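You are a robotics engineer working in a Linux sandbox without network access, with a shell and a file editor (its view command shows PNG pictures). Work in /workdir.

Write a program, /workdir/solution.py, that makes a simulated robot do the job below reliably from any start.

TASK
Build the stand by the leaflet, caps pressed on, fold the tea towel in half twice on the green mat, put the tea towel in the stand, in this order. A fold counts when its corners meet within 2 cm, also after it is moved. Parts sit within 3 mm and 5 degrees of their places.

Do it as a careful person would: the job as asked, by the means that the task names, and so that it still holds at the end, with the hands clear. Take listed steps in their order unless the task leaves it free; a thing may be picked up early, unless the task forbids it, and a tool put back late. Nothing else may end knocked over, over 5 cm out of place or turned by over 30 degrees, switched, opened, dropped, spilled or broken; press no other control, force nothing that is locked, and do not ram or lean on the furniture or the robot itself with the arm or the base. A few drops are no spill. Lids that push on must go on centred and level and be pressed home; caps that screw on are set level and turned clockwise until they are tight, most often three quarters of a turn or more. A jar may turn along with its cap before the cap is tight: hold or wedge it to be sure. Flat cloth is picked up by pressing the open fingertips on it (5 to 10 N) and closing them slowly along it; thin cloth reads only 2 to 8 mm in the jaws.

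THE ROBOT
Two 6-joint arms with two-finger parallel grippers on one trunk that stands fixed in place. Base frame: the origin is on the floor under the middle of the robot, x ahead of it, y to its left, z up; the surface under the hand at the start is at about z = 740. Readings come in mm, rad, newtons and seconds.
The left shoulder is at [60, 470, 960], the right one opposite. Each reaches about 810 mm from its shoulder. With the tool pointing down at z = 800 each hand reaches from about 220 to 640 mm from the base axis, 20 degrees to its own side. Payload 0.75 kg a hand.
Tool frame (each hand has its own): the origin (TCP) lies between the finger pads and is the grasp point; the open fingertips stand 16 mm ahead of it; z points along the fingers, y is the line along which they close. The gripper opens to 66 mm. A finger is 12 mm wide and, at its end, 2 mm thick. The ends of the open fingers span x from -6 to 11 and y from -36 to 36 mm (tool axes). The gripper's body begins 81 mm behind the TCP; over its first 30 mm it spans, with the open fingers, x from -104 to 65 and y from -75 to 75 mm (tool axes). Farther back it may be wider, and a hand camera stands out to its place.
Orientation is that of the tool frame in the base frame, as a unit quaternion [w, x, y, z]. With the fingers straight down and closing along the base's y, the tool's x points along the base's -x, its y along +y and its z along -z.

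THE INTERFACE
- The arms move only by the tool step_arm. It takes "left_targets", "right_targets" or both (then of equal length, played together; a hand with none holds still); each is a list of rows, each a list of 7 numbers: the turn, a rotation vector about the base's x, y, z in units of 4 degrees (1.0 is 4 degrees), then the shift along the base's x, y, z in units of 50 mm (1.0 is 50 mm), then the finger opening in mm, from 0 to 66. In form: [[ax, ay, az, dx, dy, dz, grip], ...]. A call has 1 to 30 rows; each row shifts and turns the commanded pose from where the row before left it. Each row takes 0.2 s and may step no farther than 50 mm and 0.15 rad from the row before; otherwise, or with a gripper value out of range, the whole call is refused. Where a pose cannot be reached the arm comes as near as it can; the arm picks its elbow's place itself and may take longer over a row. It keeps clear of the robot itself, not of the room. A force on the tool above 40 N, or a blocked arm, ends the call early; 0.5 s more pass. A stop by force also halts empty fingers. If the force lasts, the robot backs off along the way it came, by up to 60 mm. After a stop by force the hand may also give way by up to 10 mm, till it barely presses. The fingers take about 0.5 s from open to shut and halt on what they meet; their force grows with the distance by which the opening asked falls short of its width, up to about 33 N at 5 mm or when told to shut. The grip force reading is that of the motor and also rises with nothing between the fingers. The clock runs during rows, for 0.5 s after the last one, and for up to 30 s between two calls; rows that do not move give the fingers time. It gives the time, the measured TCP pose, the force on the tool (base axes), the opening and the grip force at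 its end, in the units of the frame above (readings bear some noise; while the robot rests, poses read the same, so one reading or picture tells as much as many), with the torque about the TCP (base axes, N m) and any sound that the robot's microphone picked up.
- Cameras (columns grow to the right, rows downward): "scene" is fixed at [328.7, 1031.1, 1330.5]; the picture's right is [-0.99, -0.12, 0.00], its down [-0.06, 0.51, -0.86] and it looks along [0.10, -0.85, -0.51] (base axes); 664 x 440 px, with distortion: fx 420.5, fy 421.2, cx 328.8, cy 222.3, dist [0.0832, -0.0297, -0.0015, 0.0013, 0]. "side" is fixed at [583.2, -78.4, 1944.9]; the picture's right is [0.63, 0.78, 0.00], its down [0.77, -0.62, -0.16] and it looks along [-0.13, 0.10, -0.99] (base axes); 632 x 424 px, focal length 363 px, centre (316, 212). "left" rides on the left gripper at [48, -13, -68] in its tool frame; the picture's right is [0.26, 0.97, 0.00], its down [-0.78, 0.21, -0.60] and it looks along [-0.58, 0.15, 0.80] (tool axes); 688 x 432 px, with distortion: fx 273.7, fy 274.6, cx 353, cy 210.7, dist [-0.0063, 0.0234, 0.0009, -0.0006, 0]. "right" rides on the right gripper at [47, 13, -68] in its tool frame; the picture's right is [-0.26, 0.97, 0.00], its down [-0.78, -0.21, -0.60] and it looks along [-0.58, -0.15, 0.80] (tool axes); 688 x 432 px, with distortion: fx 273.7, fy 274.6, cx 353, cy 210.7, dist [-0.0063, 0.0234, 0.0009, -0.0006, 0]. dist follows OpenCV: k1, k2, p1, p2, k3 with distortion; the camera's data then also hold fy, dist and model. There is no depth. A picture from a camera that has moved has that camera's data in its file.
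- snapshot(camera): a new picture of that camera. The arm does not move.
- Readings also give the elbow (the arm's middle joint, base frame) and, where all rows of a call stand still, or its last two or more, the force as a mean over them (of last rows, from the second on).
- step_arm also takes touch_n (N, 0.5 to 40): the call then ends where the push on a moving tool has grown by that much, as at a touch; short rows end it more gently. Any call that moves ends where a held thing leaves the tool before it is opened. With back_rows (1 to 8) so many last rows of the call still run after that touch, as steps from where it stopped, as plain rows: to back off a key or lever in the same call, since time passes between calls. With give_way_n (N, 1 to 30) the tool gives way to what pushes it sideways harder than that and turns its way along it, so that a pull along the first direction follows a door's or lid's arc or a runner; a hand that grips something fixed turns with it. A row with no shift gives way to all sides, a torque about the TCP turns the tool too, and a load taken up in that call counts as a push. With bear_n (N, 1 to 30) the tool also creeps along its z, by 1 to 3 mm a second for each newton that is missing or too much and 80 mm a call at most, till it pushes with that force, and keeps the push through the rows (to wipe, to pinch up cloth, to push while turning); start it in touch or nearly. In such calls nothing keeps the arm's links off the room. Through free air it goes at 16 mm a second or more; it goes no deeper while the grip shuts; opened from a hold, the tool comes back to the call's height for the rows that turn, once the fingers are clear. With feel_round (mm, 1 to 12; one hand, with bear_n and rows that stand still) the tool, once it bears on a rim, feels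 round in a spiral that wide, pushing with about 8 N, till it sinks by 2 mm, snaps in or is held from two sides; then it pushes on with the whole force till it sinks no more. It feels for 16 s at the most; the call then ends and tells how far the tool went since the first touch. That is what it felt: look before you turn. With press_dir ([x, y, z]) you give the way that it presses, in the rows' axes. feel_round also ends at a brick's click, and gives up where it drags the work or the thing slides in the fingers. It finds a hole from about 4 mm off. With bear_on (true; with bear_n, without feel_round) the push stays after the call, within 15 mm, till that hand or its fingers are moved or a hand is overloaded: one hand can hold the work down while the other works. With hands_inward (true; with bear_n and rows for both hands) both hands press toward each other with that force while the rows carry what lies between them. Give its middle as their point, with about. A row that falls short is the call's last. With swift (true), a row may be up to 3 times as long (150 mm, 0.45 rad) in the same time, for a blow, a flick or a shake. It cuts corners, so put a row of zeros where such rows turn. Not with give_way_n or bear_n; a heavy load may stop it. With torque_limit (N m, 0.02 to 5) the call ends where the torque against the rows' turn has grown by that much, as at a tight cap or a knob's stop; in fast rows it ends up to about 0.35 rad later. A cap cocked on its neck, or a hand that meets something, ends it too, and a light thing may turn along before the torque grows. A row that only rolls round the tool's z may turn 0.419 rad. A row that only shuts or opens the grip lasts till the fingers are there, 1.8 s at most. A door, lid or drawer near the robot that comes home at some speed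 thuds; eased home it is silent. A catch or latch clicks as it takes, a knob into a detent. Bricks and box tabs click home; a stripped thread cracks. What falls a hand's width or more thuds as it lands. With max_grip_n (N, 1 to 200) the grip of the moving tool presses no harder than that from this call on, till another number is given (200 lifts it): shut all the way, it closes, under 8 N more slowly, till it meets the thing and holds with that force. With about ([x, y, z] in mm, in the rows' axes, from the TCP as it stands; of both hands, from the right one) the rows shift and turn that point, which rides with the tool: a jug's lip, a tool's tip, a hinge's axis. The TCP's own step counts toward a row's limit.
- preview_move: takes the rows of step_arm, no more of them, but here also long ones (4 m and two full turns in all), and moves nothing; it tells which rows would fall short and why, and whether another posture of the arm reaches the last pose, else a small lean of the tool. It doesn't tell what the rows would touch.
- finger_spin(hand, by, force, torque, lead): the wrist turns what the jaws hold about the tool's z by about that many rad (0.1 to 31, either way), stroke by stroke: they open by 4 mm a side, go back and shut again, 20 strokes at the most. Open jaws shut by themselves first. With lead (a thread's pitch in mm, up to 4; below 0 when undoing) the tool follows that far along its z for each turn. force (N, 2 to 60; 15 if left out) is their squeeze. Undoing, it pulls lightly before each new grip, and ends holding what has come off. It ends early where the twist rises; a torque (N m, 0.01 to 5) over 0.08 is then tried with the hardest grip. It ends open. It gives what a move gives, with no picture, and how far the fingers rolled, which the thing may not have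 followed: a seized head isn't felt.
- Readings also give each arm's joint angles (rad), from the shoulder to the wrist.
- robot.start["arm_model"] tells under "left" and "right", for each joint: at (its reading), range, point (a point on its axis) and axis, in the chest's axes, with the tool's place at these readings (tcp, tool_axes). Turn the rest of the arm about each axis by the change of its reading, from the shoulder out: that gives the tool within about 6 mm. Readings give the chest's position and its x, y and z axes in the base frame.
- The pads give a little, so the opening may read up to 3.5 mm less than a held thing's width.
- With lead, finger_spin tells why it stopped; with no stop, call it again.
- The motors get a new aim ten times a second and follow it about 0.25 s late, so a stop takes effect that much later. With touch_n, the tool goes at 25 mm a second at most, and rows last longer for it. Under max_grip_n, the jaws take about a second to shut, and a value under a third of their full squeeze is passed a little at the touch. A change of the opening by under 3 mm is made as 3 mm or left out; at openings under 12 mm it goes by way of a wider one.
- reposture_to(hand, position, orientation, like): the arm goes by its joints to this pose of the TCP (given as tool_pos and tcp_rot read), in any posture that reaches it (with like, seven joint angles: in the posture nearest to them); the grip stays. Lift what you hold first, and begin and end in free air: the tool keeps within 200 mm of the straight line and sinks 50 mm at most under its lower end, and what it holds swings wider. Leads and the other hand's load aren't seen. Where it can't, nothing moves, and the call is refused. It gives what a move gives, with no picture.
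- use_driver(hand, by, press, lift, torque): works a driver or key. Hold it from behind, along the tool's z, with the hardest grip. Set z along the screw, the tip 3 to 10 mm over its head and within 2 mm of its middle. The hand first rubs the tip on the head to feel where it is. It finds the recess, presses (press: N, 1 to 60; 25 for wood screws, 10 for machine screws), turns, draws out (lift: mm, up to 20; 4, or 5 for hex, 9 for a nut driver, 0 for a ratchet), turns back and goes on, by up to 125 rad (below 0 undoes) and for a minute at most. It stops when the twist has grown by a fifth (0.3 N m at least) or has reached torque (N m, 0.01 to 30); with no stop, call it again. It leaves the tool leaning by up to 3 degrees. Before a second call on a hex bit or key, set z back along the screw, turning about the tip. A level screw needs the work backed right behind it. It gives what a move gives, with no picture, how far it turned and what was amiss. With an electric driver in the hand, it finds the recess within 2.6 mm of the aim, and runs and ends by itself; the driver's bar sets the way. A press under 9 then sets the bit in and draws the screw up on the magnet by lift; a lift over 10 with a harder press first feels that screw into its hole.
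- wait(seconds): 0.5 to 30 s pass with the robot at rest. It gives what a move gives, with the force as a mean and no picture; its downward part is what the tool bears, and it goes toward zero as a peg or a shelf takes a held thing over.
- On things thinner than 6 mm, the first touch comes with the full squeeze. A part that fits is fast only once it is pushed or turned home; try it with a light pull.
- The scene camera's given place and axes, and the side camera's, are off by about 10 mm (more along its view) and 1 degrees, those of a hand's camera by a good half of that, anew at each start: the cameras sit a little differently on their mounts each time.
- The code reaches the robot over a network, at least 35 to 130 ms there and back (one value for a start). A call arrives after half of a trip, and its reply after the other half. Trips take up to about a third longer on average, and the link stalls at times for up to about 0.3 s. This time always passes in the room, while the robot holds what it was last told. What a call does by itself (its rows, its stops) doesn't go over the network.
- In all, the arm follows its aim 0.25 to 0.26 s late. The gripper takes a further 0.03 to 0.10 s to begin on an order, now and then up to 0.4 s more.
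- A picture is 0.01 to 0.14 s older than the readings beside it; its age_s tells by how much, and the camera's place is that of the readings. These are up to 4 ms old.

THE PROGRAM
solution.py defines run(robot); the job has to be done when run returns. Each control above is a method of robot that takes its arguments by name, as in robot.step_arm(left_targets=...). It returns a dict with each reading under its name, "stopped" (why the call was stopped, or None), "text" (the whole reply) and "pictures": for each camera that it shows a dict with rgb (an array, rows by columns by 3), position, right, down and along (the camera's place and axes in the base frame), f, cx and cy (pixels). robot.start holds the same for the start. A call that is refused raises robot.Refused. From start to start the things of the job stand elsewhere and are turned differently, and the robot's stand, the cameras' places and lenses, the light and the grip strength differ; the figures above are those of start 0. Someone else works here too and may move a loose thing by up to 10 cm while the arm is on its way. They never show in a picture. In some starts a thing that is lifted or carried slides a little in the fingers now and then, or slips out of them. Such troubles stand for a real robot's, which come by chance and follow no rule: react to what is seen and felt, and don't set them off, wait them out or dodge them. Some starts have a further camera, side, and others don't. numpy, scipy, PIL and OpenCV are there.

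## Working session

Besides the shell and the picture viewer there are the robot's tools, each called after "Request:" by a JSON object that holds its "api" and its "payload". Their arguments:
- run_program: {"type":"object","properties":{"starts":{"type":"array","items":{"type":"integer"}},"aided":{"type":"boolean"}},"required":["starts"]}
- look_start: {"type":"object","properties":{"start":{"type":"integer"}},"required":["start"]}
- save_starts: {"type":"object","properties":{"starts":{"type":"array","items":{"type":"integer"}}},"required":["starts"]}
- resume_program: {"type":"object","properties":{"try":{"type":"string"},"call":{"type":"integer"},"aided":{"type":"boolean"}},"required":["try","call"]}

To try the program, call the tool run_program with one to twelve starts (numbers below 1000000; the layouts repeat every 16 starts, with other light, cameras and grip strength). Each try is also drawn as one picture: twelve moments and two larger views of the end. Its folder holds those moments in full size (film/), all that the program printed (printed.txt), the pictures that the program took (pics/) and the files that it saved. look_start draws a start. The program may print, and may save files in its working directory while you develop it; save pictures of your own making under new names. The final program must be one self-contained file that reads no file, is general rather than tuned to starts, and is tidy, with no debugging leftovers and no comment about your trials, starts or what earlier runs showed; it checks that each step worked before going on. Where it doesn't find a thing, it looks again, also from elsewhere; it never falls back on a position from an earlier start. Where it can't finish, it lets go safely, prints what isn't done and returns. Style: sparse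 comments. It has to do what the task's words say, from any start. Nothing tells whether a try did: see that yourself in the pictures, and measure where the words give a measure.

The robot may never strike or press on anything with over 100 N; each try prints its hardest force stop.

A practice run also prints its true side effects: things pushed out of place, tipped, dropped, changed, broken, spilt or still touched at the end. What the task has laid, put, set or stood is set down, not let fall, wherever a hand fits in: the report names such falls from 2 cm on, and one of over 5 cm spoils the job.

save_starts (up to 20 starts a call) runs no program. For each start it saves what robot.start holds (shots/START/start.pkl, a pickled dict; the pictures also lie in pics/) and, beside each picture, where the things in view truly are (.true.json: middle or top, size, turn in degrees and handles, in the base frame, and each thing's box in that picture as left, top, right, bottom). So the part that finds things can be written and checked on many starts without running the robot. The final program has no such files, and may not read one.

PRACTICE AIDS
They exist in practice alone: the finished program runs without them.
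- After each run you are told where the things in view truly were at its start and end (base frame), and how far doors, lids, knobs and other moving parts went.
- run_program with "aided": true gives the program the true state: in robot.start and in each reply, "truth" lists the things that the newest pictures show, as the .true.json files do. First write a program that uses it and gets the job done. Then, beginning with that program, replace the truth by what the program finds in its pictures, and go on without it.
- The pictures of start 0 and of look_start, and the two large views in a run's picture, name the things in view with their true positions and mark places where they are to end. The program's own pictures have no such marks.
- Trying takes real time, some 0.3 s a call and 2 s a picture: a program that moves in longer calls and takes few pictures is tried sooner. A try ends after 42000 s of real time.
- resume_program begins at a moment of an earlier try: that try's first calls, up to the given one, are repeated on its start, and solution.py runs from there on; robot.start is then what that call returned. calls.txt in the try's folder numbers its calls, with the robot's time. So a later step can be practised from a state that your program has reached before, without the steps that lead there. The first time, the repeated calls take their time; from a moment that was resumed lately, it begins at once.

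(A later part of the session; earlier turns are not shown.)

```bash
cd /workdir && cat src/c_shot.py | sed -n 1,130p; cat src/d_fit.py
```

```text
# ---------------------------------------------------------------- pictures

UNSEEN, DARK, RED, TEAL, GREEN, WOOD, PALE = range(7)
CREAM = np.array([1.04, 1.0, 0.89])
FINGER = (np.array([[8.5, 0, 16.5], [8.5, 2.5, 16.5], [-6.5, 0, 16], [-34, 8, -46], [-30, 10, -80],
                    [20, 24, -36], [16, 11, -21], [10, 60, -70]]),
          np.array([[17, 18, -29], [17, 45, -33], [14, 75, -44], [20, 10, -62], [10, 60, -70]]))


class Shot:
    """A picture of a hand camera, with the camera's calibrated pose."""

    def __init__(self, picture, arm):
        self.arm, self.opening = arm, arm.opening
        self.rgb = np.ascontiguousarray(picture['rgb'])
        self.lens = np.array([[picture['f'], 0, picture['cx']], [0, picture.get('fy', picture['f']), picture['cy']], [0, 0, 1]])
        self.dist = np.array(picture.get('dist', np.zeros(5)), float)
        self.read = arm.ik(camera_pose(picture) @ inverse(arm.mount))
        self.locate()
        self.smooth = cv2.GaussianBlur(self.rgb.astype(np.float32), (0, 0), 0.6)
        self.clear = self.beside_fingers()

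    def locate(self):
        self.camera = self.arm.true_camera(self.read)
        self.tool = self.arm.fk(self.read + self.arm.offsets(self.read))

    def beside_fingers(self):
        mask = np.ones(self.rgb.shape[:2], np.uint8)
        for hull, side in itertools.product(FINGER, (-1, 1)):
            local = apply(inverse(self.camera) @ self.tool, (hull + [0, self.opening / 2, 0]) * [1, side, 1])
            pixels = local[:, :2] / np.maximum(local[:, 2:], 2) * np.diag(self.lens)[:2] + self.lens[:2, 2]
            cv2.fillConvexPoly(mask, cv2.convexHull(pixels.round().astype(np.int32)), 0)
        return cv2.erode(mask, np.ones((5, 5)), borderValue=0)

    def cover(self, solids, pose):
        """The pixels that convex solids, each given by points on it, cover at pose."""
        mask = np.zeros_like(self.clear)
        for points in solids:
            points = apply(pose, points)
            ahead = points[(points - self.camera[:3, 3]) @ self.camera[:3, 2] > 10]
            if len(ahead):
                cv2.fillConvexPoly(mask, cv2.convexHull((8 * self.project(ahead)).round().astype(np.int32)), 1, shift=3)
        return mask

    def without(self, solids, pose):
        """The same picture with the pixels of those solids left out."""
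        other = copy.copy(self)
        other.clear = self.clear & (1 - cv2.dilate(self.cover(solids, pose), np.ones((15, 15))))
        other.__dict__.pop('colours', None)
        return other

    def tinted(self):
        """Red, green and blue without the colour cast; red that is burnt out is guessed from the other two."""
        red, green, blue = np.moveaxis(self.smooth * self.arm.tint + 1, -1, 0)
        return np.where(self.smooth[..., 0] > 243, np.maximum(red, green * np.sqrt(green / blue)), red), green, blue

    def colours(self):
        """The colour class of each pixel."""
        red, green, blue = self.tinted()
        bright = green > 0.5 * np.percentile(green[self.clear > 0], 95)
        warm, glare = np.log(red / blue), self.smooth[..., :2].min(2) > 235
        classes = np.select(
            [(red > 1.7 * green) & (red > 45), (red < 0.68 * green) & (blue > 0.87 * green) & (green > 30),
             (red < 0.72 * green) & (green > 30), (warm > 0.24) & (red > green) & (red > 60), bright & (red > 0.92 * green) | glare],
            [RED, TEAL, GREEN, WOOD, PALE], DARK)
        return classes.astype(np.uint8) * self.clear

    def colour_at(self, points):
        return lookup(self.colours, self.project(points), cv2.INTER_NEAREST)

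    def project(self, points):
        """Pixels of points in the base frame; far outside the picture for points beside or behind it."""
        local = (np.asarray(points, float) - self.camera[:3, 3]) @ self.camera[:3, :3]
        depth = np.maximum(local[..., 2], 1e-3)
        x, y = np.clip(local[..., 0] / depth, -3, 3), np.clip(local[..., 1] / depth, -3, 3)
        k1, k2, p1, p2, k3 = self.dist
        r2 = np.minimum(x * x + y * y, 3.0)
        radial = 1 + r2 * (k1 + r2 * (k2 + r2 * k3))
        u = x * radial + 2 * p1 * x * y + p2 * (r2 + 2 * x * x)
        v = y * radial + p1 * (r2 + 2 * y * y) + 2 * p2 * x * y
        pixels = np.stack([u * self.lens[0, 0] + self.lens[0, 2], v * self.lens[1, 1] + self.lens[1, 2]], -1)
        return np.where(local[..., 2:] > 1, pixels, -1e4)

    def rays(self, pixels):
        flat = cv2.undistortPoints(np.asarray(pixels, float).reshape(-1, 1, 2), self.lens, self.dist)[:, 0]
        return np.c_[flat, np.ones(len(flat))] @ self.camera[:3, :3].T

    def on_plane(self, pixels, z):
        rays = self.rays(pixels)
        return self.camera[:3, 3] + rays * ((z - self.camera[2, 3]) / np.minimum(rays[:, 2:], -1e-3))


def lookup(image, pixels, smooth=cv2.INTER_LINEAR):
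    """Values of an image at pixels of any shape; zero outside it."""
    grid = np.asarray(pixels, np.float32)
    flat = grid if grid.ndim == 3 else grid.reshape(-1, 1, 2)
    return cv2.remap(image, flat, None, smooth).reshape(grid.shape[:-1] + image.shape[2:])


class Chart:
    """A level grid of points, for seeing pictures as from straight above."""

    def __init__(self, low, high, cell):
        self.low, self.cell = np.array(low[:2], float), cell
        self.x, self.y = np.meshgrid(np.arange(low[0], high[0], cell), np.arange(low[1], high[1], cell))

    def pixels(self, shot, z):
        return shot.project(np.stack([self.x, self.y, np.full_like(self.x, z)], -1))

    def colours(self, shots, z):
        """Colour classes at height z, each from the picture that sees the spot best."""
        classes, best = np.zeros(self.x.shape, np.uint8), np.full(self.x.shape, np.inf)
        for shot in shots:
            x, y, height = shot.camera[:3, 3] - z * UP
            seen = lookup(shot.colours, self.pixels(shot, z), cv2.INTER_NEAREST)
            cost = np.where(seen > 0, ((self.x - x) ** 2 + (self.y - y) ** 2 + height ** 2) / height, np.inf)
            classes, best = np.where(cost < best, seen, classes), np.minimum(cost, best)
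        return classes

    def place(self, cells):
        return self.low + self.cell * np.asarray(cells, float)

    def cells(self, points):
        return (np.asarray(points, float)[..., :2] - self.low) / self.cell


# ---------------------------------------------------------------- self-calibration


# ---------------------------------------------------------------- fitting shapes to edges

class Shape:
    """Blocks (low, high), upright rods (x, y, foot, top, radius) and level rings (x, y, z, radius).

    Screens are blocks that only hide.
    """

    def __init__(self, blocks=(), rods=(), rings=(), screens=()):
        self.blocks, self.screens = np.reshape(blocks, (-1, 2, 3)), np.reshape(screens, (-1, 2, 3))
        self.rods, self.rings = rods, rings
        self.corners = [list(itertools.product(np.linspace(low[0], high[0], 15), *zip(low[1:], high[1:])))
                        for low, high in self.blocks]

    def edges(self, eye):
        """Points on the edges that eye sees, with their directions and the points of close parallel edges."""
        found = []

        def add(points, ways, owner=None, beside=None):
            others = [block for k, block in enumerate(self.blocks) if k != owner] + list(self.screens)
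            free = ~hidden(points, eye, others)
            beside = points + 1e3 if beside is None else beside
            found.append(np.stack(np.broadcast_arrays(points, ways, beside), 1)[free])

        for k, (low, high) in enumerate(self.blocks):
            for along, side in itertools.product((0, 1), (0, 1)):
                across, steps = 1 - along, np.arange(low[along] + 2.5, high[along] - 2, 4.0)
                top = np.tile([low, high][side], (len(steps), 1)).astype(float)
                top[:, along], top[:, 2] = steps, high[2]
                faces = (eye[across] - top[0, across]) * (2 * side - 1) > 0
                add(top, np.eye(3)[along], k, top - (high - low) * UP if faces else None)
        for x, y, foot, top, radius in self.rods:
            away = bearing(np.array([x, y]) - eye[:2])
            spread = np.arccos(min(radius / max(norm(eye[:2] - [x, y]), 1e-6), 1))
            if spread > 1:
                for side in (-1, 1):
                    heights = np.arange(foot + 3, top - 1, 2.5)[:, None]
                    add([x, y, 0] + radius * toward(away + side * (np.pi - spread)) + heights * UP, UP)
            turns = away + (np.pi - spread) * np.linspace(-1, 1, 12)
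            add(*ring(x, y, top - 1, radius, turns))
        for x, y, z, radius in self.rings:
            add(*ring(x, y, z, radius, np.linspace(0, 2 * np.pi, int(4 * radius), endpoint=False)), 0)
        return np.concatenate(found).transpose(1, 0, 2)


def ring(x, y, z, radius, turns):
    out = np.array([toward(turn) for turn in turns])
    return [x, y, z] + radius * out, np.cross(UP, out)


def hidden(points, eye, blocks, margin=0.8):
    out = np.zeros(len(points), bool)
    way = np.where(np.abs(eye - points) < 1e-6, 1e-6, eye - points)
    for low, high in blocks:
        first, second = (low - margin - points) / way, (high + margin - points) / way
        enters, leaves = np.minimum(first, second).max(1), np.maximum(first, second).min(1)
        out |= (enters < leaves) & (leaves > 0)
    return out


def nudge(pose, change):
    """The pose shifted (mm) and turned (degrees) about its own axes."""
    return pose @ frame(change[:3], spin(rad(change[3:])))


def edge_profiles(shape, pose, shot, reach):
    """Contrast across each edge point in view, and how a change of the pose moves the point across."""
    points, ways, beside = shape.edges(apply(inverse(pose), shot.camera[:3, 3]))
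    pixels = shot.project(apply(pose, points))
    ways = shot.project(apply(pose, points + 0.1 * ways)) - pixels
    ways /= np.maximum(norm(ways, axis=1, keepdims=True), 1e-9)
    across = ways[:, ::-1] * [-1, 1]
    gap = np.abs(((shot.project(apply(pose, beside)) - pixels) * across).sum(1))
    seen = (lookup(shot.clear, pixels, cv2.INTER_NEAREST) > 0) & ((gap > 2.5) | (gap < 0.4))
    if not seen.any():
        return np.zeros((0, 4 * reach + 1)), np.zeros((0, 6)), points[seen]
    points, pixels, ways, across = points[seen], pixels[seen], ways[seen], across[seen]
    steps = np.arange(-2 * reach - 1, 2 * reach + 2) / 2
    line = pixels[:, None] + steps[:, None] * across[:, None]
    colours = sum(lookup(shot.smooth, line + along * ways[:, None]) for along in (-0.8, 0.8)) / 2
    contrast = norm(colours[:, 2:] - colours[:, :-2], axis=2) / (colours.mean((1, 2))[:, None] + 40)
    contrast *= lookup(shot.clear, line[:, 1:-1], cv2.INTER_NEAREST)
    moves = [((shot.project(apply(nudge(pose, 0.01 * axis), points)) - pixels) * across).sum(1) / 0.01 for axis in np.eye(6)]
    return contrast, np.transpose(moves), points


def edge_offsets(contrast, width):
    """Pixels to the best edge near each profile's middle, and its weight."""
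    steps = (np.arange(contrast.shape[1]) - contrast.shape[1] // 2) / 2
    peak = np.pad((contrast[:, 1:-1] >= contrast[:, :-2]) & (contrast[:, 1:-1] > contrast[:, 2:]), ((0, 0), (1, 1)))
    merit = peak * np.sqrt(contrast) * np.exp(-0.5 * (steps / width) ** 2)
    rows, best = np.arange(len(contrast)), np.clip(merit.argmax(1), 1, len(steps) - 2)
    before, at, after = (contrast[rows, best + k] for k in (-1, 0, 1))
    offsets = steps[best] + 0.25 * (after - before) / np.maximum(2 * at - before - after, 1e-6) * peak[rows, best]
    return offsets, peak[rows, best] * at ** 2 / (at ** 2 + 0.06 ** 2)


def search(shape, pose, shots, spread, count=6000):
    """The pose within spread (mm and degrees, own axes) whose edges lie best on those of the pictures."""
    trials = np.random.default_rng(0).uniform(-1, 1, (count, 6)) * spread
    contrast, moves, _ = (np.concatenate(part) for part in zip(*(edge_profiles(shape, pose, shot, 24) for shot in shots)))
    if len(contrast) < 10:
        return pose
    merit = np.pad(cv2.GaussianBlur(contrast ** 2 / (contrast ** 2 + 0.08 ** 2), (9, 1), 0), ((0, 0), (1, 1)))
    rows, best = np.arange(0, len(merit), len(merit) // 300 + 1), np.zeros(6)
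    for share in (1.0, 0.3):
        changes = best + share * trials
        columns = np.clip((2 * changes @ moves[rows].T).round().astype(int) + merit.shape[1] // 2, 0, merit.shape[1] - 1)
        best = changes[merit[rows, columns].sum(1).argmax()]
    return nudge(pose, best)


def fit(shape, pose, shots, spread):
    """Refines a pose that is right to some pixels; returns it and the share of its edges that the pictures bear out."""
    total, support = np.zeros(6), 0.0
    for width in (2.0, 1.5, 1.0, 0.8):
        contrast, moves, _ = (np.concatenate(part) for part in zip(*(edge_profiles(shape, pose, shot, 4) for shot in shots)))
        if len(contrast) < 10:
            return pose, 0.0
        offsets, weights = edge_offsets(contrast, width)
        moves, change = moves * spread, np.zeros(6)
        for _ in range(4):
            trust = weights / (1 + (2 * (offsets - moves @ change) / width) ** 2)
            change = np.linalg.solve((moves.T * trust) @ moves + np.eye(6), (moves.T * trust) @ offsets - total)
        pose, total = nudge(pose, change * spread), total + change
        support = np.mean(weights * (np.abs(offsets - moves @ change) < 1))
    return pose, support
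```

```bash
cd /workdir/dev && grep -h "shot" ../runs/135_start205/log.txt | awk '$2>614 && $2<650' | cut -c1-70; C=0 S=0.7 COLS=3 python3 t70.py 135_start200:507,514 135_start201:641 135_start204:665 135_start202:664 135_start205:629
```

```text
   shot 623 left survey t 1106.5 [ 308.51  419.75 1051.72]
   shot 625 left survey t 1108.7 [ 417.95  330.25 1049.84]
   shot 627 left survey t 1110.8 [ 527.4   430.22 1048.81]
   shot 629 left survey t 1113.0 [ 580.27  357.   1044.66]
   shot 631 left survey t 1114.9 [ 643.44  400.7  1029.48]
   shot 633 left survey t 1117.8 [ 529.26  168.16 1039.05]
   shot 635 left survey t 1119.8 [ 435.42  137.08 1050.86]
   shot 637 left survey t 1121.9 [ 292.69  131.18 1051.33]
   shot 640 right survey t 1128.5 [ 532.91 -168.45 1032.74]
   shot 642 right survey t 1130.5 [ 443.02 -130.06 1043.79]
   shot 644 right survey t 1132.7 [ 293.55 -130.84 1045.29]
   shot 646 right survey t 1135.8 [ 339.02 -430.54 1044.48]
   shot 648 right survey t 1138.2 [ 509.36 -381.29 1044.03]
```

View /workdir/view/a.png

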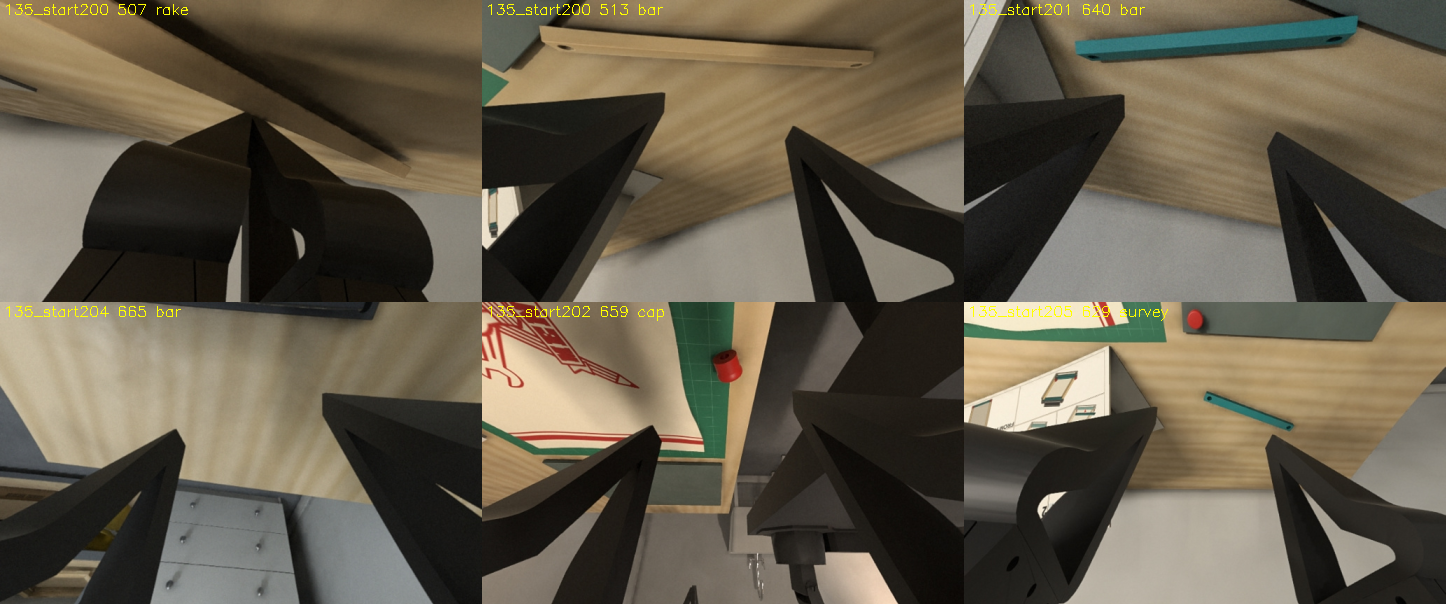

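```bash
cd /workdir/dev && cat > t86.py <<'EOF'
from lib import *
ims=[];lab=[]
for s in shots('135_start202','cap'):
    if s.n<636: continue
    caps=[t for t in s.truth if t['name']=='dowel cap' and t['centre'][2]<790]
    if not caps: continue
    u=s.project(np.array(caps[0]['centre'])).round().astype(int)
    ims.append(cv2.getRectSubPix(s.rgb,(80,80),tuple(map(float,u)))); lab.append(f'{s.n}{s.arm.name[0]}'); 
    if len(ims)%2: print(s.n,{k:v for k,v in caps[0].items() if k not in ('box','name','size')})
ims=[cv2.resize(i,None,fx=2,fy=2,interpolation=cv2.INTER_CUBIC) for i in ims][:16]
for r,n in (('135_start205',637),('135_start205',644)):
    s=[s for s in shots(r,'survey') if s.n==n][0]
    ims.append(ortho(s,(290,0),160,2,750)); lab.append(r[-3:]+' '+str(n))
    print([ (t['centre'],t['yaw']) for t in s.truth if 'slat' in t['name'] and abs(t['centre'][1])<100])
grid(ims,cols=8,labels=lab[:len(ims)-2]+lab[-2:])
EOF
python3 t86.py
```

```text
638 {'centre': [655.0, 334.0, 749.0], 'yaw': 128.0, 'tilt': 0, 'foot_top_z': [740.0, 759.0]}
656 {'centre': [268.0, 13.0, 751.0], 'yaw': 37.0, 'tilt': 83, 'foot_top_z': [735.0, 768.0]}
675 {'centre': [268.0, 13.0, 751.0], 'yaw': 37.0, 'tilt': 83, 'foot_top_z': [735.0, 768.0]}
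708 {'centre': [268.0, 13.0, 751.0], 'yaw': 37.0, 'tilt': 83, 'foot_top_z': [735.0, 768.0]}
720 {'centre': [268.0, 13.0, 751.0], 'yaw': 37.0, 'tilt': 83, 'foot_top_z': [735.0, 768.0]}
754 {'centre': [268.0, 13.0, 751.0], 'yaw': 37.0, 'tilt': 83, 'foot_top_z': [735.0, 768.0]}
773 {'centre': [280.0, 6.0, 750.0], 'yaw': -65.0, 'tilt': 180, 'foot_top_z': [740.0, 759.0]}
779 {'centre': [280.0, 6.0, 750.0], 'yaw': -65.0, 'tilt': 180, 'foot_top_z': [740.0, 759.0]}
785 {'centre': [280.0, 6.0, 750.0], 'yaw': -65.0, 'tilt': 180, 'foot_top_z': [740.0, 759.0]}
794 {'centre': [280.0, 6.0, 750.0], 'yaw': -65.0, 'tilt': 180, 'foot_top_z': [740.0, 759.0]}
828 {'centre': [280.0, 6.0, 750.0], 'yaw': -65.0, 'tilt': 180, 'foot_top_z': [740.0, 759.0]}
835 {'centre': [280.0, 6.0, 750.0], 'yaw': -65.0, 'tilt': 180, 'foot_top_z': [740.0, 759.0]}
841 {'centre': [280.0, 6.0, 750.0], 'yaw': -65.0, 'tilt': 180, 'foot_top_z': [740.0, 759.0]}
[([287.0, 8.0, 749.0], -90.0)]
[([287.0, 8.0, 749.0], -90.0)]
```

View /workdir/view/a.png

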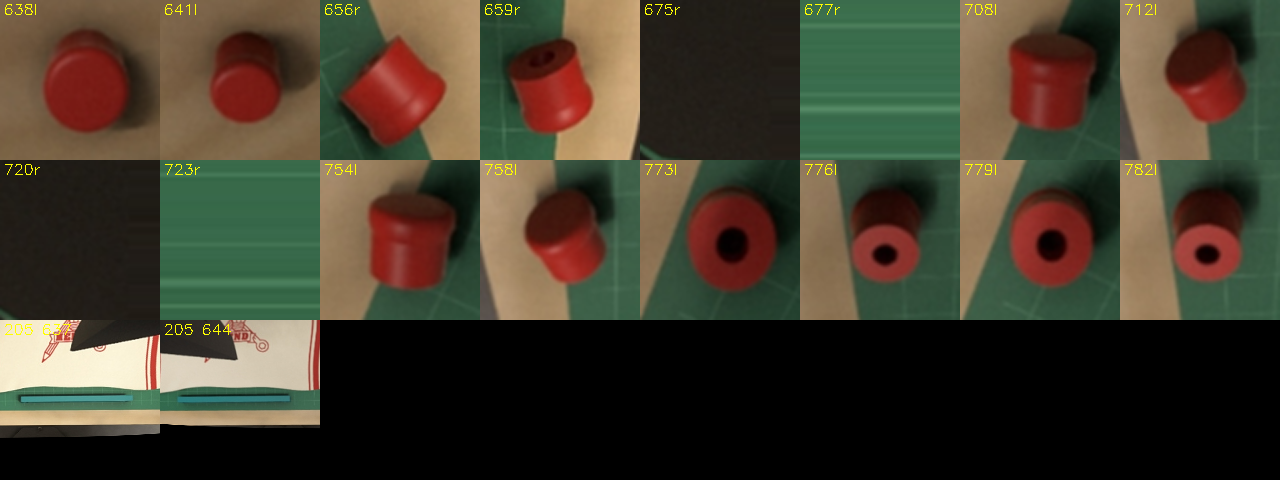

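```bash
cd /workdir/dev
sed -i "s/('rej',pk('rejogged',-1),ang('INSIDE',-1)),('tidy',pk('tidy',-1)/('slid',pk('tidy',-2),ang('INSIDE',-2)),('rej',pk('tidy',-1)/" t80.py; python3 t80.py 135 | sed 's/|steer[^|]*//'; python3 t60.py laid1,done 135_start19 135_start207 135_start210; for s in 198 199; do echo == $s; awk '/CHECKPOINT putting/{f=1} f' ../runs/135_start$s/log.txt | egrep "^(OPEN|JOG|INSIDE|TROUBLE|PEEK [0-9]+ (jog|stowed|rejog))" | cut -c1-150 | sed 's/gaps.*worst/w/'; done; cat t82.py | head -20
```

```text
195 |jog  -2 s   3   8  -6 e  -5   0  -4 w 16 |in  80 s  -7  -3  -9 e -14  -9 -23 w 27 |slid  86 s  -6  -2  -7 e -14  -9 -24 w 27 |rej  86 s  -5  -2  -6 e  -9  -4  -7 w 14
197 |jog   8 s   4   9  -1 e   0  -1  -7 w 14 |in  66 s  -4  -0  -4 e -11 -14 -29 w 33 |slid  88 s  -5  -2  -5 e -10 -14 -28 w 33 |rej  92 s  -1   2  -1 e  -7  -8 -15 w 20
198 |jog  14 s  11  17  15 e  -1  -3 -23 w 32 |in  96 s   1   1  -1 e -12 -14 -36 w 39 |slid 102 s   0   1   2 e -12 -15 -36 w 40 |rej 112 s  -6  -6  -6 e  -9  -9 -32 w 37
199 |jog   2 s   6  31   6 e  -3 -17 -25 w 36 |in  96 s   0  17 -11 e  -5 -28 -33 w 36 |slid 112 s   0  17 -10 e  -4 -27 -34 w 37 |rej 112 s  -3  17 -12 e  -2 -19 -24 w 30
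207 |jog   0 s  -2   0  -6 e  -7   1  -2 w 13 |in  62 s  -5  -3 -10 e -13  -9 -24 w 28 |slid  66 s  -5  -3  -9 e -13  -8 -22 w 27 |rej  64 s  -5  -2  -9 e  -9  -2  -4 w 16
210 |jog   2 s  10  14   1 e   1  -1  -5 w 15 |in  60 s   2   8  -3 e  -5  -4 -11 w 13 |slid  90 s   2   8  -4 e  -5  -5 -10 w 13 |rej  92 s   1   7  -5 e  -3  -2  -5 w 12
[[  5.   11.4  -0.1  -2.   -1.4  -6.    0.    0.    0.    0.    0.    0. ]
 [  4.5  10.9   0.5  -2.   -2.7 -10.6  -0.7  -0.6   0.8  -1.1  -0.8  -3.4]
 [ -1.6   0.2  -6.3 -11.8 -11.4 -26.2  -7.1  -8.7  -5.2  -6.2  -9.9 -13.3]
 [ -2.1  -0.3  -6.2 -11.3 -11.6 -25.9   0.1   0.    0.9  -0.1  -0.1   0.4]
 [ -3.8   0.   -6.5  -7.9  -6.1 -11.2  -0.3   0.4  -0.8   3.1   5.4  11.2]]
135_start195  op 2.9   | laid1 L [ 3 -4] R [11  3] | done x   3   8  -6 y  -8  -5 -17 z   2   8   7 w  19
135_start197  op 3.7   | laid1 L [ 6 -5] R [12  4] | done x   5   9   2 y  -4  -8 -23 z   2   6  10 w  25
135_start198  op 3.6   | laid1 L [ 4 -7] R [5 0] | done x   7  14  12 y  -7  -8 -32 z   2   6  10 w  36
135_start199  op 3.1   | laid1 L [ 8 -5] R [-6  1] | done x   7  32   6 y  -4 -26 -29 z   2   0  10 w  41
135_start207  op 3.4   | laid1 L [-2 -7] R [9 0] | done x  -1   1  -5 y -10  -2 -18 z   2   5  10 w  21
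135_start210  op 4.3   | laid1 L [ 7 -1] R [12  9] | done x  10  13   1 y  -2  -5 -11 z   0   6   6 w  15
== 198
INSIDE [ 17.34 -16.85] 96.0 81.6 0.83 [ -71.   67.  126.   38.  -92.  -71.  106. -101.]
INSIDE [15.26 -0.83] 102.0 87.6 0.84 [-82.  73. 118.  65. -88. -67. 112. -75.]
INSIDE [15.26 -0.83] 102.0 87.6 0.84 [-82.  73. 118.  65. -88. -67. 112. -75.]
OPEN right [ 318.14 -285.93] 102.0 0.9 -2.0 short 31.5
PEEK 1355 jog [[323,-283,753],[358,-274,769],[337,-279,757],[335,-280,755]] w 40
JOG [1.65 0.74 1.24] 0.0 14.8
OPEN right [ 294.47 -293.1 ] 102.0 0.79 -3.0 short 17.5
PEEK 1370 jog [[290,-290,753],[322,-284,771],[301,-292,765],[301,-292,758]] w 37
PEEK 1371 rejogged [[290,-290,753],[322,-284,771],[301,-292,765],[301,-292,758]] w 37
INSIDE [-12.3   12.44] 112.0 97.6 0.83 [-121.   69.   78.   95. -102.  -70.   96.  -44.]
== 199
INSIDE [15.61 -9.44] 96.0 74.34 0.66 [ -62.   85.  131.   31. -100.  -50.   93. -104.]
INSIDE [16.72 -6.65] 112.0 90.34 0.61 [-84.  63. 116.  64. -83. -77. 117. -76.]
INSIDE [16.72 -6.65] 112.0 90.34 0.61 [-84.  63. 116.  64. -83. -77. 117. -76.]
OPEN right [ 332.04 -439.53] 112.0 0.67 -3.0 short 30.5
PEEK 1244 jog [[339,-439,753],[374,-436,763],[358,-413,758],[343,-437,756]] w 37
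JOG [2.47 0.89 0.46] 0.0 14.8
OPEN right [ 322.24 -421.72] 112.0 0.6 15.0 short 18.5
PEEK 1258 jog [[318,-446,762],[345,-448,767],[329,-423,760],[321,-448,763]] w 30
PEEK 1259 rejogged [[318,-446,762],[345,-448,767],[329,-423,760],[321,-448,763]] w 30
INSIDE [-8.37  3.31] 112.0 90.34 0.59 [-109.   73.   91.   74. -108.  -67.   92.  -66.]
# top views of the stand after the stow, in the stand's frame (x up): RUN:i ...
from lib import *
import os
ims=[];lab=[]
for a in sys.argv[1:]:
    r,k=a.split(':'); st=records(r,'stand')[-1][2]
    S=shots(r,os.environ.get('T','stowed'))
    for i in k.split(','):
        s=S[int(i)]; px=float(os.environ.get('PX',1.0))
        x,y=np.meshgrid(np.arange(160,-160,-px),np.arange(140,-150,-px),indexing='ij')
        uv=s.project(apply(st,np.stack([x,y,0*x+7],-1))).astype(np.float32)
        ims.append(cv2.remap(s.rgb,uv[...,0],uv[...,1],cv2.INTER_CUBIC)); lab.append(f'{r} {i}')
grid(ims,cols=int(os.environ.get('COLS',5)),labels=lab)
```

```bash
cd /workdir/dev && for s in 198 199; do echo == $s; awk '/CHECKPOINT the first/{f=1} /CHECKPOINT matching/{f=0} f' ../runs/135_start$s/log.txt | egrep "^(OPEN|JOG|END|SCOOP|FAR|PRESSED|TROUBLE|PEEK [0-9]+ (jog|left|low|scooped))" | cut -c1-150 | sed 's/gaps.*worst/w/; s/gaps.*//'; done;  B="(180,0,560,240)" S=0.9 COLS=4 python3 t77.py 135_start198:low,left,done,jogged 135_start199:low,left,done,jogged
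```

```text
== 198
END right [ 414.87 -143.59  741.  ] [ 284.76 -146.74  741.  ] 130.14 -88.61 0.86
PRESSED [0.27 0.9  0.57] tilt 1.17
SCOOP 6.0 [ 3.6  -2.5  -3.8   2.1   0.32 -3.04 -1.62]
PEEK 1146 scooped [[417,260,741],[388,-115,742],[405,-115,749],[421,252,743]] 
END left [285.63 129.13 741.  ] [423.46 139.91 741.  ] 138.25 -265.53 0.76
OPEN left [422.06 139.18] 4.47 0.78 -3.0 short 9.5
PEEK 1154 jog [[420,141,741],[394,-80,848],[408,-83,856],[427,128,743]] 
JOG [-1.2  -2.53  1.04] 0.0 16.0
OPEN left [420.63 143.52] 4.47 0.84 -3.0 short 5.5
PEEK 1170 jog [[419,145,741],[395,-80,848],[409,-82,856],[424,138,743]] 
END left [282.03 133.48 741.  ] [423.37 143.49 741.  ] 141.7 -265.95 0.8
FAR [283.5   -9.76   0.  ] 2.66 3.6
PEEK 1182 low [[419,145,741],[407,63,750],[422,61,759],[424,138,743]] w 86
PEEK 1190 left [[418,145,741],[413,101,767],[430,136,750],[424,137,743]] w 51
OPEN left [430.97 144.53] 4.05 0.66 -1.0 short 30.5
PEEK 1220 jog [[419,147,741],[431,115,751],[433,139,747],[426,140,743]] w 36
JOG [-2.52 -1.96  1.13] 0.0 16.0
OPEN left [420.1  179.57] 4.05 0.67 -4.0 short 26.5
PEEK 1236 jog [[409,180,741],[424,150,753],[423,174,745],[416,175,741]] w 36
JOG [-1.61 -1.63  0.85] 0.0 15.6
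OPEN left [418.71 198.29] 4.05 0.84 -4.0 short 18.5
PEEK 1252 jog [[400,197,749],[419,179,754],[417,197,754],[411,197,749]] w 27
JOG [-2.12 -2.42  0.57] 0.0 16.0
OPEN left [411.6  221.83] 4.05 0.85 -5.0 short 18.5
PEEK 1268 jog [[391,219,746],[413,201,758],[410,222,748],[404,220,746]] w 31
JOG [-1.54 -2.35  0.56] 0.0 16.4
PEEK 1285 jogged [[390,242,741],[410,223,757],[407,243,747],[401,244,741]] w 32
== 199
END right [ 413.47 -282.22  741.  ] [ 302.72 -281.86  741.  ] 110.76 -90.19 0.78
END right [ 414.83 -282.06  741.  ] [ 300.93 -280.99  741.  ] 113.9 -90.54 0.79
PRESSED [-1.27  0.14  0.11] tilt 0.77
SCOOP 6.0 [ 3.1  -2.8  -2.7   2.   -0.44 -1.99 -0.07]
PEEK 1055 scooped [[437,118,741],[395,-257,745],[419,-266,751],[445,113,742]] 
END left [288.04 -10.48 741.  ] [427.42  -2.77 741.  ] 139.59 -266.84 0.78
OPEN left [426.97  -3.32] 3.16 0.77 -1.0 short 5.5
PEEK 1063 jog [[424,-5,741],[400,-224,852],[432,-230,872],[432,-10,742]] 
FAR [274.89   2.73   0.  ] 3.7 3.1
PEEK 1069 low [[424,-5,741],[413,-88,748],[452,-60,784],[432,-9,742]] w 84
PEEK 1077 left [[424,-5,741],[423,-39,765],[455,-31,743],[432,-9,743]] w 42
OPEN left [454.58 -29.14] 3.16 0.81 24.0 short 25.5
PEEK 1110 jog [[424,-4,741],[430,-33,751],[456,-30,741],[431,-8,743]] w 41
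JOG [-0.76  3.    0.3 ] 20.0 16.8
OPEN left [453.05 -27.72] 3.16 0.82 25.0 short 27.5
PEEK 1126 jog [[424,-4,741],[430,-33,752],[455,-29,741],[430,-8,743]] w 40
JOG [-0.47  1.28  0.46] 17.5 16.4
OPEN left [453.55 -28.59] 3.16 0.81 26.0 short 28.5
PEEK 1141 jog [[424,-4,741],[430,-33,752],[455,-29,741],[430,-8,743]] w 40
JOG [-0.82 -0.17  0.07] 20.0 15.6
OPEN left [452.76 -27.25] 3.16 0.83 25.0 short 28.5
PEEK 1156 jog [[424,-4,741],[430,-33,752],[455,-29,741],[430,-8,743]] w 40
JOG [-1.64  2.57 -0.13] 17.5 17.2
PEEK 1175 jogged [[422,-1,741],[429,-26,750],[454,-17,741],[428,-4,744]] w 36
```

View /workdir/view/a.png

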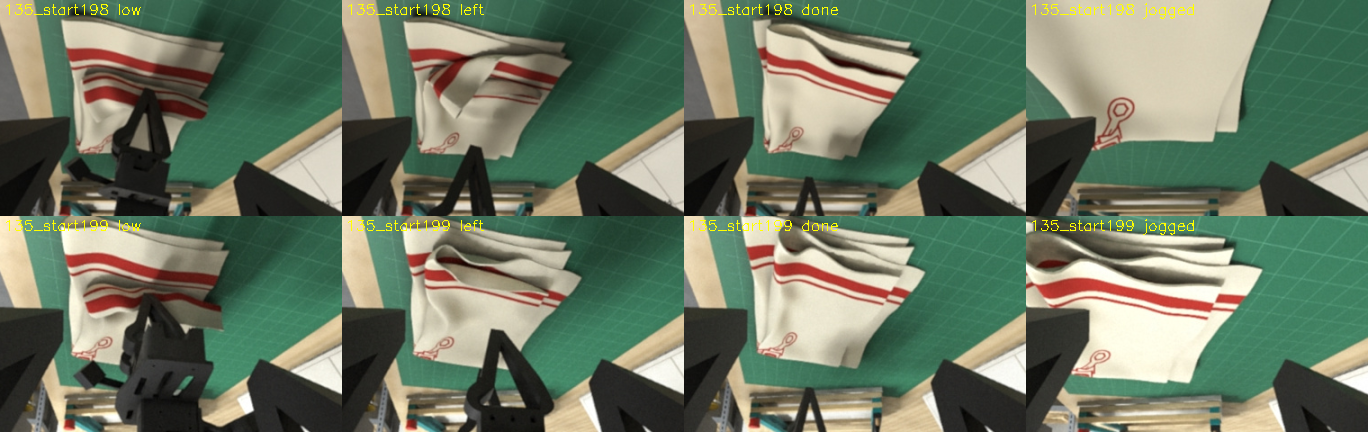

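```bash
cd /workdir/dev && for d in ../runs/13[1-5]*; do grep -m1 "^END right" $d/log.txt | awk -v d=$(basename $d) '{printf "%s:%d ", substr(d,10), $(NF-2)}'; done; echo; awk '/CHECKPOINT cap 2/{f=1} /CHECKPOINT the first/{f=0} f' ../runs/135_start199/log.txt | egrep "^(TOWEL|CORNER|PINCH|span|FAR|released|PEEK)" | cut -c1-150 | sed 's/gaps.*//'; cat > t87.py <<'EOF'
from lib import *
ims=[];lab=[]
for r in sys.argv[1:]:
    S=shots(r)
    for tag,arm in (('edge','right'),('near1','right'),('end','right')):
        s=[s for s in S if s.tag==tag and s.arm.name==arm][0]; ims.append(s.rgb); lab.append(r+' '+tag)
grid(ims,cols=3,labels=lab,scale=0.65)
EOF
python3 t87.py 135_start199 135_start197
```

```text
176:140 177:138 178:130 179:135 180:134 182:132 185:138 190:138 191:138 192:139 193:133 194:138 196:136 195:138 197:138 198:130 199:110 207:138 210:134 
TOWEL [438. -78. 741.] 0.0 0.88 home [386.   -74.96 741.  ]
PEEK 967 towel [[296,128,741],[308,-271,741],[582,-276,741],[571,121,741]] 
TOWEL [393. -72. 741.] 0.0 0.79 home [386.   -74.96 741.  ]
PEEK 991 towel [[248,131,741],[259,-266,741],[532,-268,741],[524,128,741]] 
CORNER left [520.28 128.85 741.  ] 7.5 0.91
PINCH left 15.0 3.1 [-5.5  7.8  6.9] [5.5  3.45 6.34]
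CORNER right [ 529.62 -267.41  741.  ] -1.5 0.94
PINCH right 0.0 3.1 [-4.3 -5.4 10.2] [ 7.15 -7.47  5.77]
span 303.69 2.7 3.1
PEEK 1018 hang [[551,124,760],[550,-274,765],[603,-240,1001],[599,77,998]] 
PEEK 1023 edge [[436,120,741],[415,-278,741],[422,-232,786],[420,87,777]] 
FAR edge [ 432.36  116.17  451.   -274.96] [np.True_, np.False_] lower [-3.64 -3.83 36.    3.04]
PEEK 1027 edge [[436,120,741],[415,-279,741],[455,-240,767],[438,82,761]] 
FAR edge [ 433.85  113.67  412.31 -277.25] [np.True_, np.True_] lower [-2.15 -6.33 -2.69  1.75]
released [424.24 -78.85] -3.15 [ -3.99 -11.86   3.64] [-1.19 12.11  3.46]
PEEK 1032 laid1 [[436,122,741],[417,-278,741],[411,-277,743],[444,117,742]] 
```

View /workdir/view/a.png

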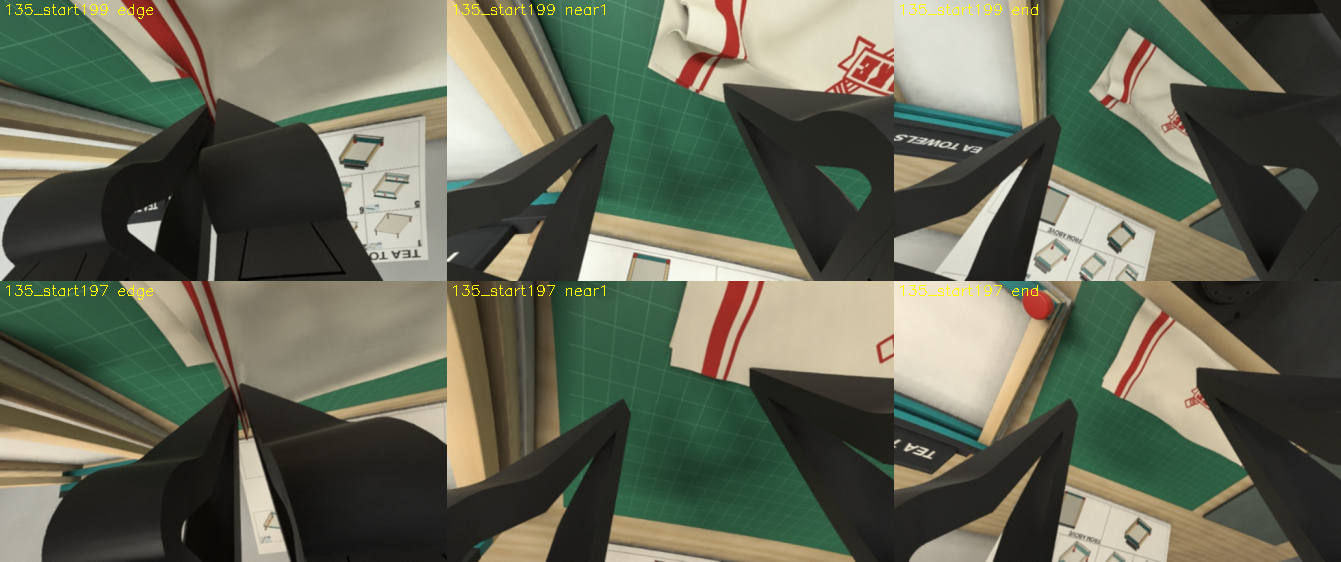

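```bash
cd /workdir/dev && for d in ../runs/13[3-5]*; do grep "^FAR edge" $d/log.txt | sed 's/np.True_/T/g; s/np.False_/F/g; s/FAR edge//; s/\.[0-9]*//g; s/  */ /g' | tr '\n' '|' | sed "s/^/$(basename $d | cut -c10-)/" | cut -c1-200; echo; done | grep .; cat > t88.py <<'EOF'
from lib import *
r=sys.argv[1]
S=shots(r); mat=find_mat([s for s in S if s.tag=='cal']); st=records(r,'stand')[-2][2]
s=[s for s in S if s.tag=='edge' and s.arm.name=='right'][0]
for g in ([445,-275],[430,-275]):
  for turns in (6,12):
    c,sh=ClothView([s.without(BUILT_BOX,st)],mat).corner(frame([*g,741]),-1,(16,30),40,turns); print(xyy(c),sh)
EOF
python3 t88.py 135_start199
```

```text
176 [ 450 214 436 -183] [T, T] lower [ 4 -2 3 -2]| [ 451 214 437 -183] [T, T] lower [ 5 -2 4 -2]|
177 [ 421 139 412 -259] [T, T] lower [-1 -2 -2 -3]| [ 421 138 412 -259] [T, T] lower [-1 -3 -2 -3]|
178 [ 443 145 438 -255 ] [T, T] lower [ 4 -1 -0 -2 ]| [ 442 146 438 -256] [T, T] lower [ 3 -0 -0 -4]|
179 [ 431 228 407 -173] [T, T] lower [-2 3 -2 0]| [ 440 230 404 -168 ] [T, T] lower [-2 2 -2 0 ]|
180 [ 437 231 416 -168] [T, T] lower [ 3 -4 4 -5]| [ 440 232 413 -169] [T, T] lower [ 2 -5 3 -8]|
182 [ 428 245 409 -156] [T, T] lower [-0 -2 -2 -4]| [ 430 245 409 -154] [T, T] lower [ 0 -2 -2 -3]|
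185 [ 459 204 466 -198 ] [T, T] lower [-0 -2 -2 -5 ]| [ 462 209 466 -195 ] [T, T] lower [-1 -1 -2 -6 ]|
190 [ 430 211 411 -189] [T, T] lower [-0 2 0 1]| [ 430 211 412 -188] [T, T] lower [-1 2 2 1]|
191 [ 444 228 437 -172] [T, T] lower [-0 0 3 -1]| [ 447 229 438 -171] [T, T] lower [ 1 0 5 -2]|
192 [ 449 215 439 -181] [T, T] lower [ 3 -3 2 -1]| [ 452 216 438 -180] [T, T] lower [ 4 -3 2 -2]|
193 [ 409 144 412 -255 ] [T, T] lower [ 0 -1 -2 -3 ]| [ 410 143 411 -255] [T, T] lower [ 1 -2 -3 -3]|
194 [ 448 153 443 -250] [T, T] lower [ 4 0 -0 -3]| [ 449 154 443 -247] [T, T] lower [ 4 0 0 -2]|
196 [ 438 238 416 -164] [T, T] lower [ 3 -3 1 -5]| [ 447 238 412 -161 ] [T, T] lower [ 3 -3 1 -7 ]|
195 [ 429 242 416 -160] [T, T] lower [-2 2 -0 -0]| [ 434 243 416 -158] [T, T] lower [-2 3 0 -1]|
197 [ 432 118 442 -285] [T, T] lower [-4 7 3 3]| [ 434 118 441 -282] [T, T] lower [-4 6 3 3]|
198 [ 412 254 414 -146] [T, T] lower [-0 -3 -0 -4]| [ 413 255 412 -147 ] [T, T] lower [-0 -3 -1 -8 ]|
199 [ 432 116 451 -274] [T, F] lower [-3 -3 36 3]| [ 433 113 412 -277] [T, T] lower [-2 -6 -2 1]|
207 [ 453 222 434 -178] [T, T] lower [ 0 -0 3 -1]| [ 454 223 433 -178] [T, T] lower [-0 0 3 -2]|
210 [ 443 152 442 -251] [T, T] lower [ 4 1 1 -3]| [ 446 152 441 -249] [T, T] lower [ 6 0 1 -2]|
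[ 415.   -269.84  741.      4.5 ] 0.24031229681395835
[ 415.   -269.84  741.      4.5 ] 0.24031229681395835
[ 416.02 -266.22  741.      3.  ] 0.23452078799117151
[ 416.02 -266.22  741.      3.  ] 0.23452078799117151
```

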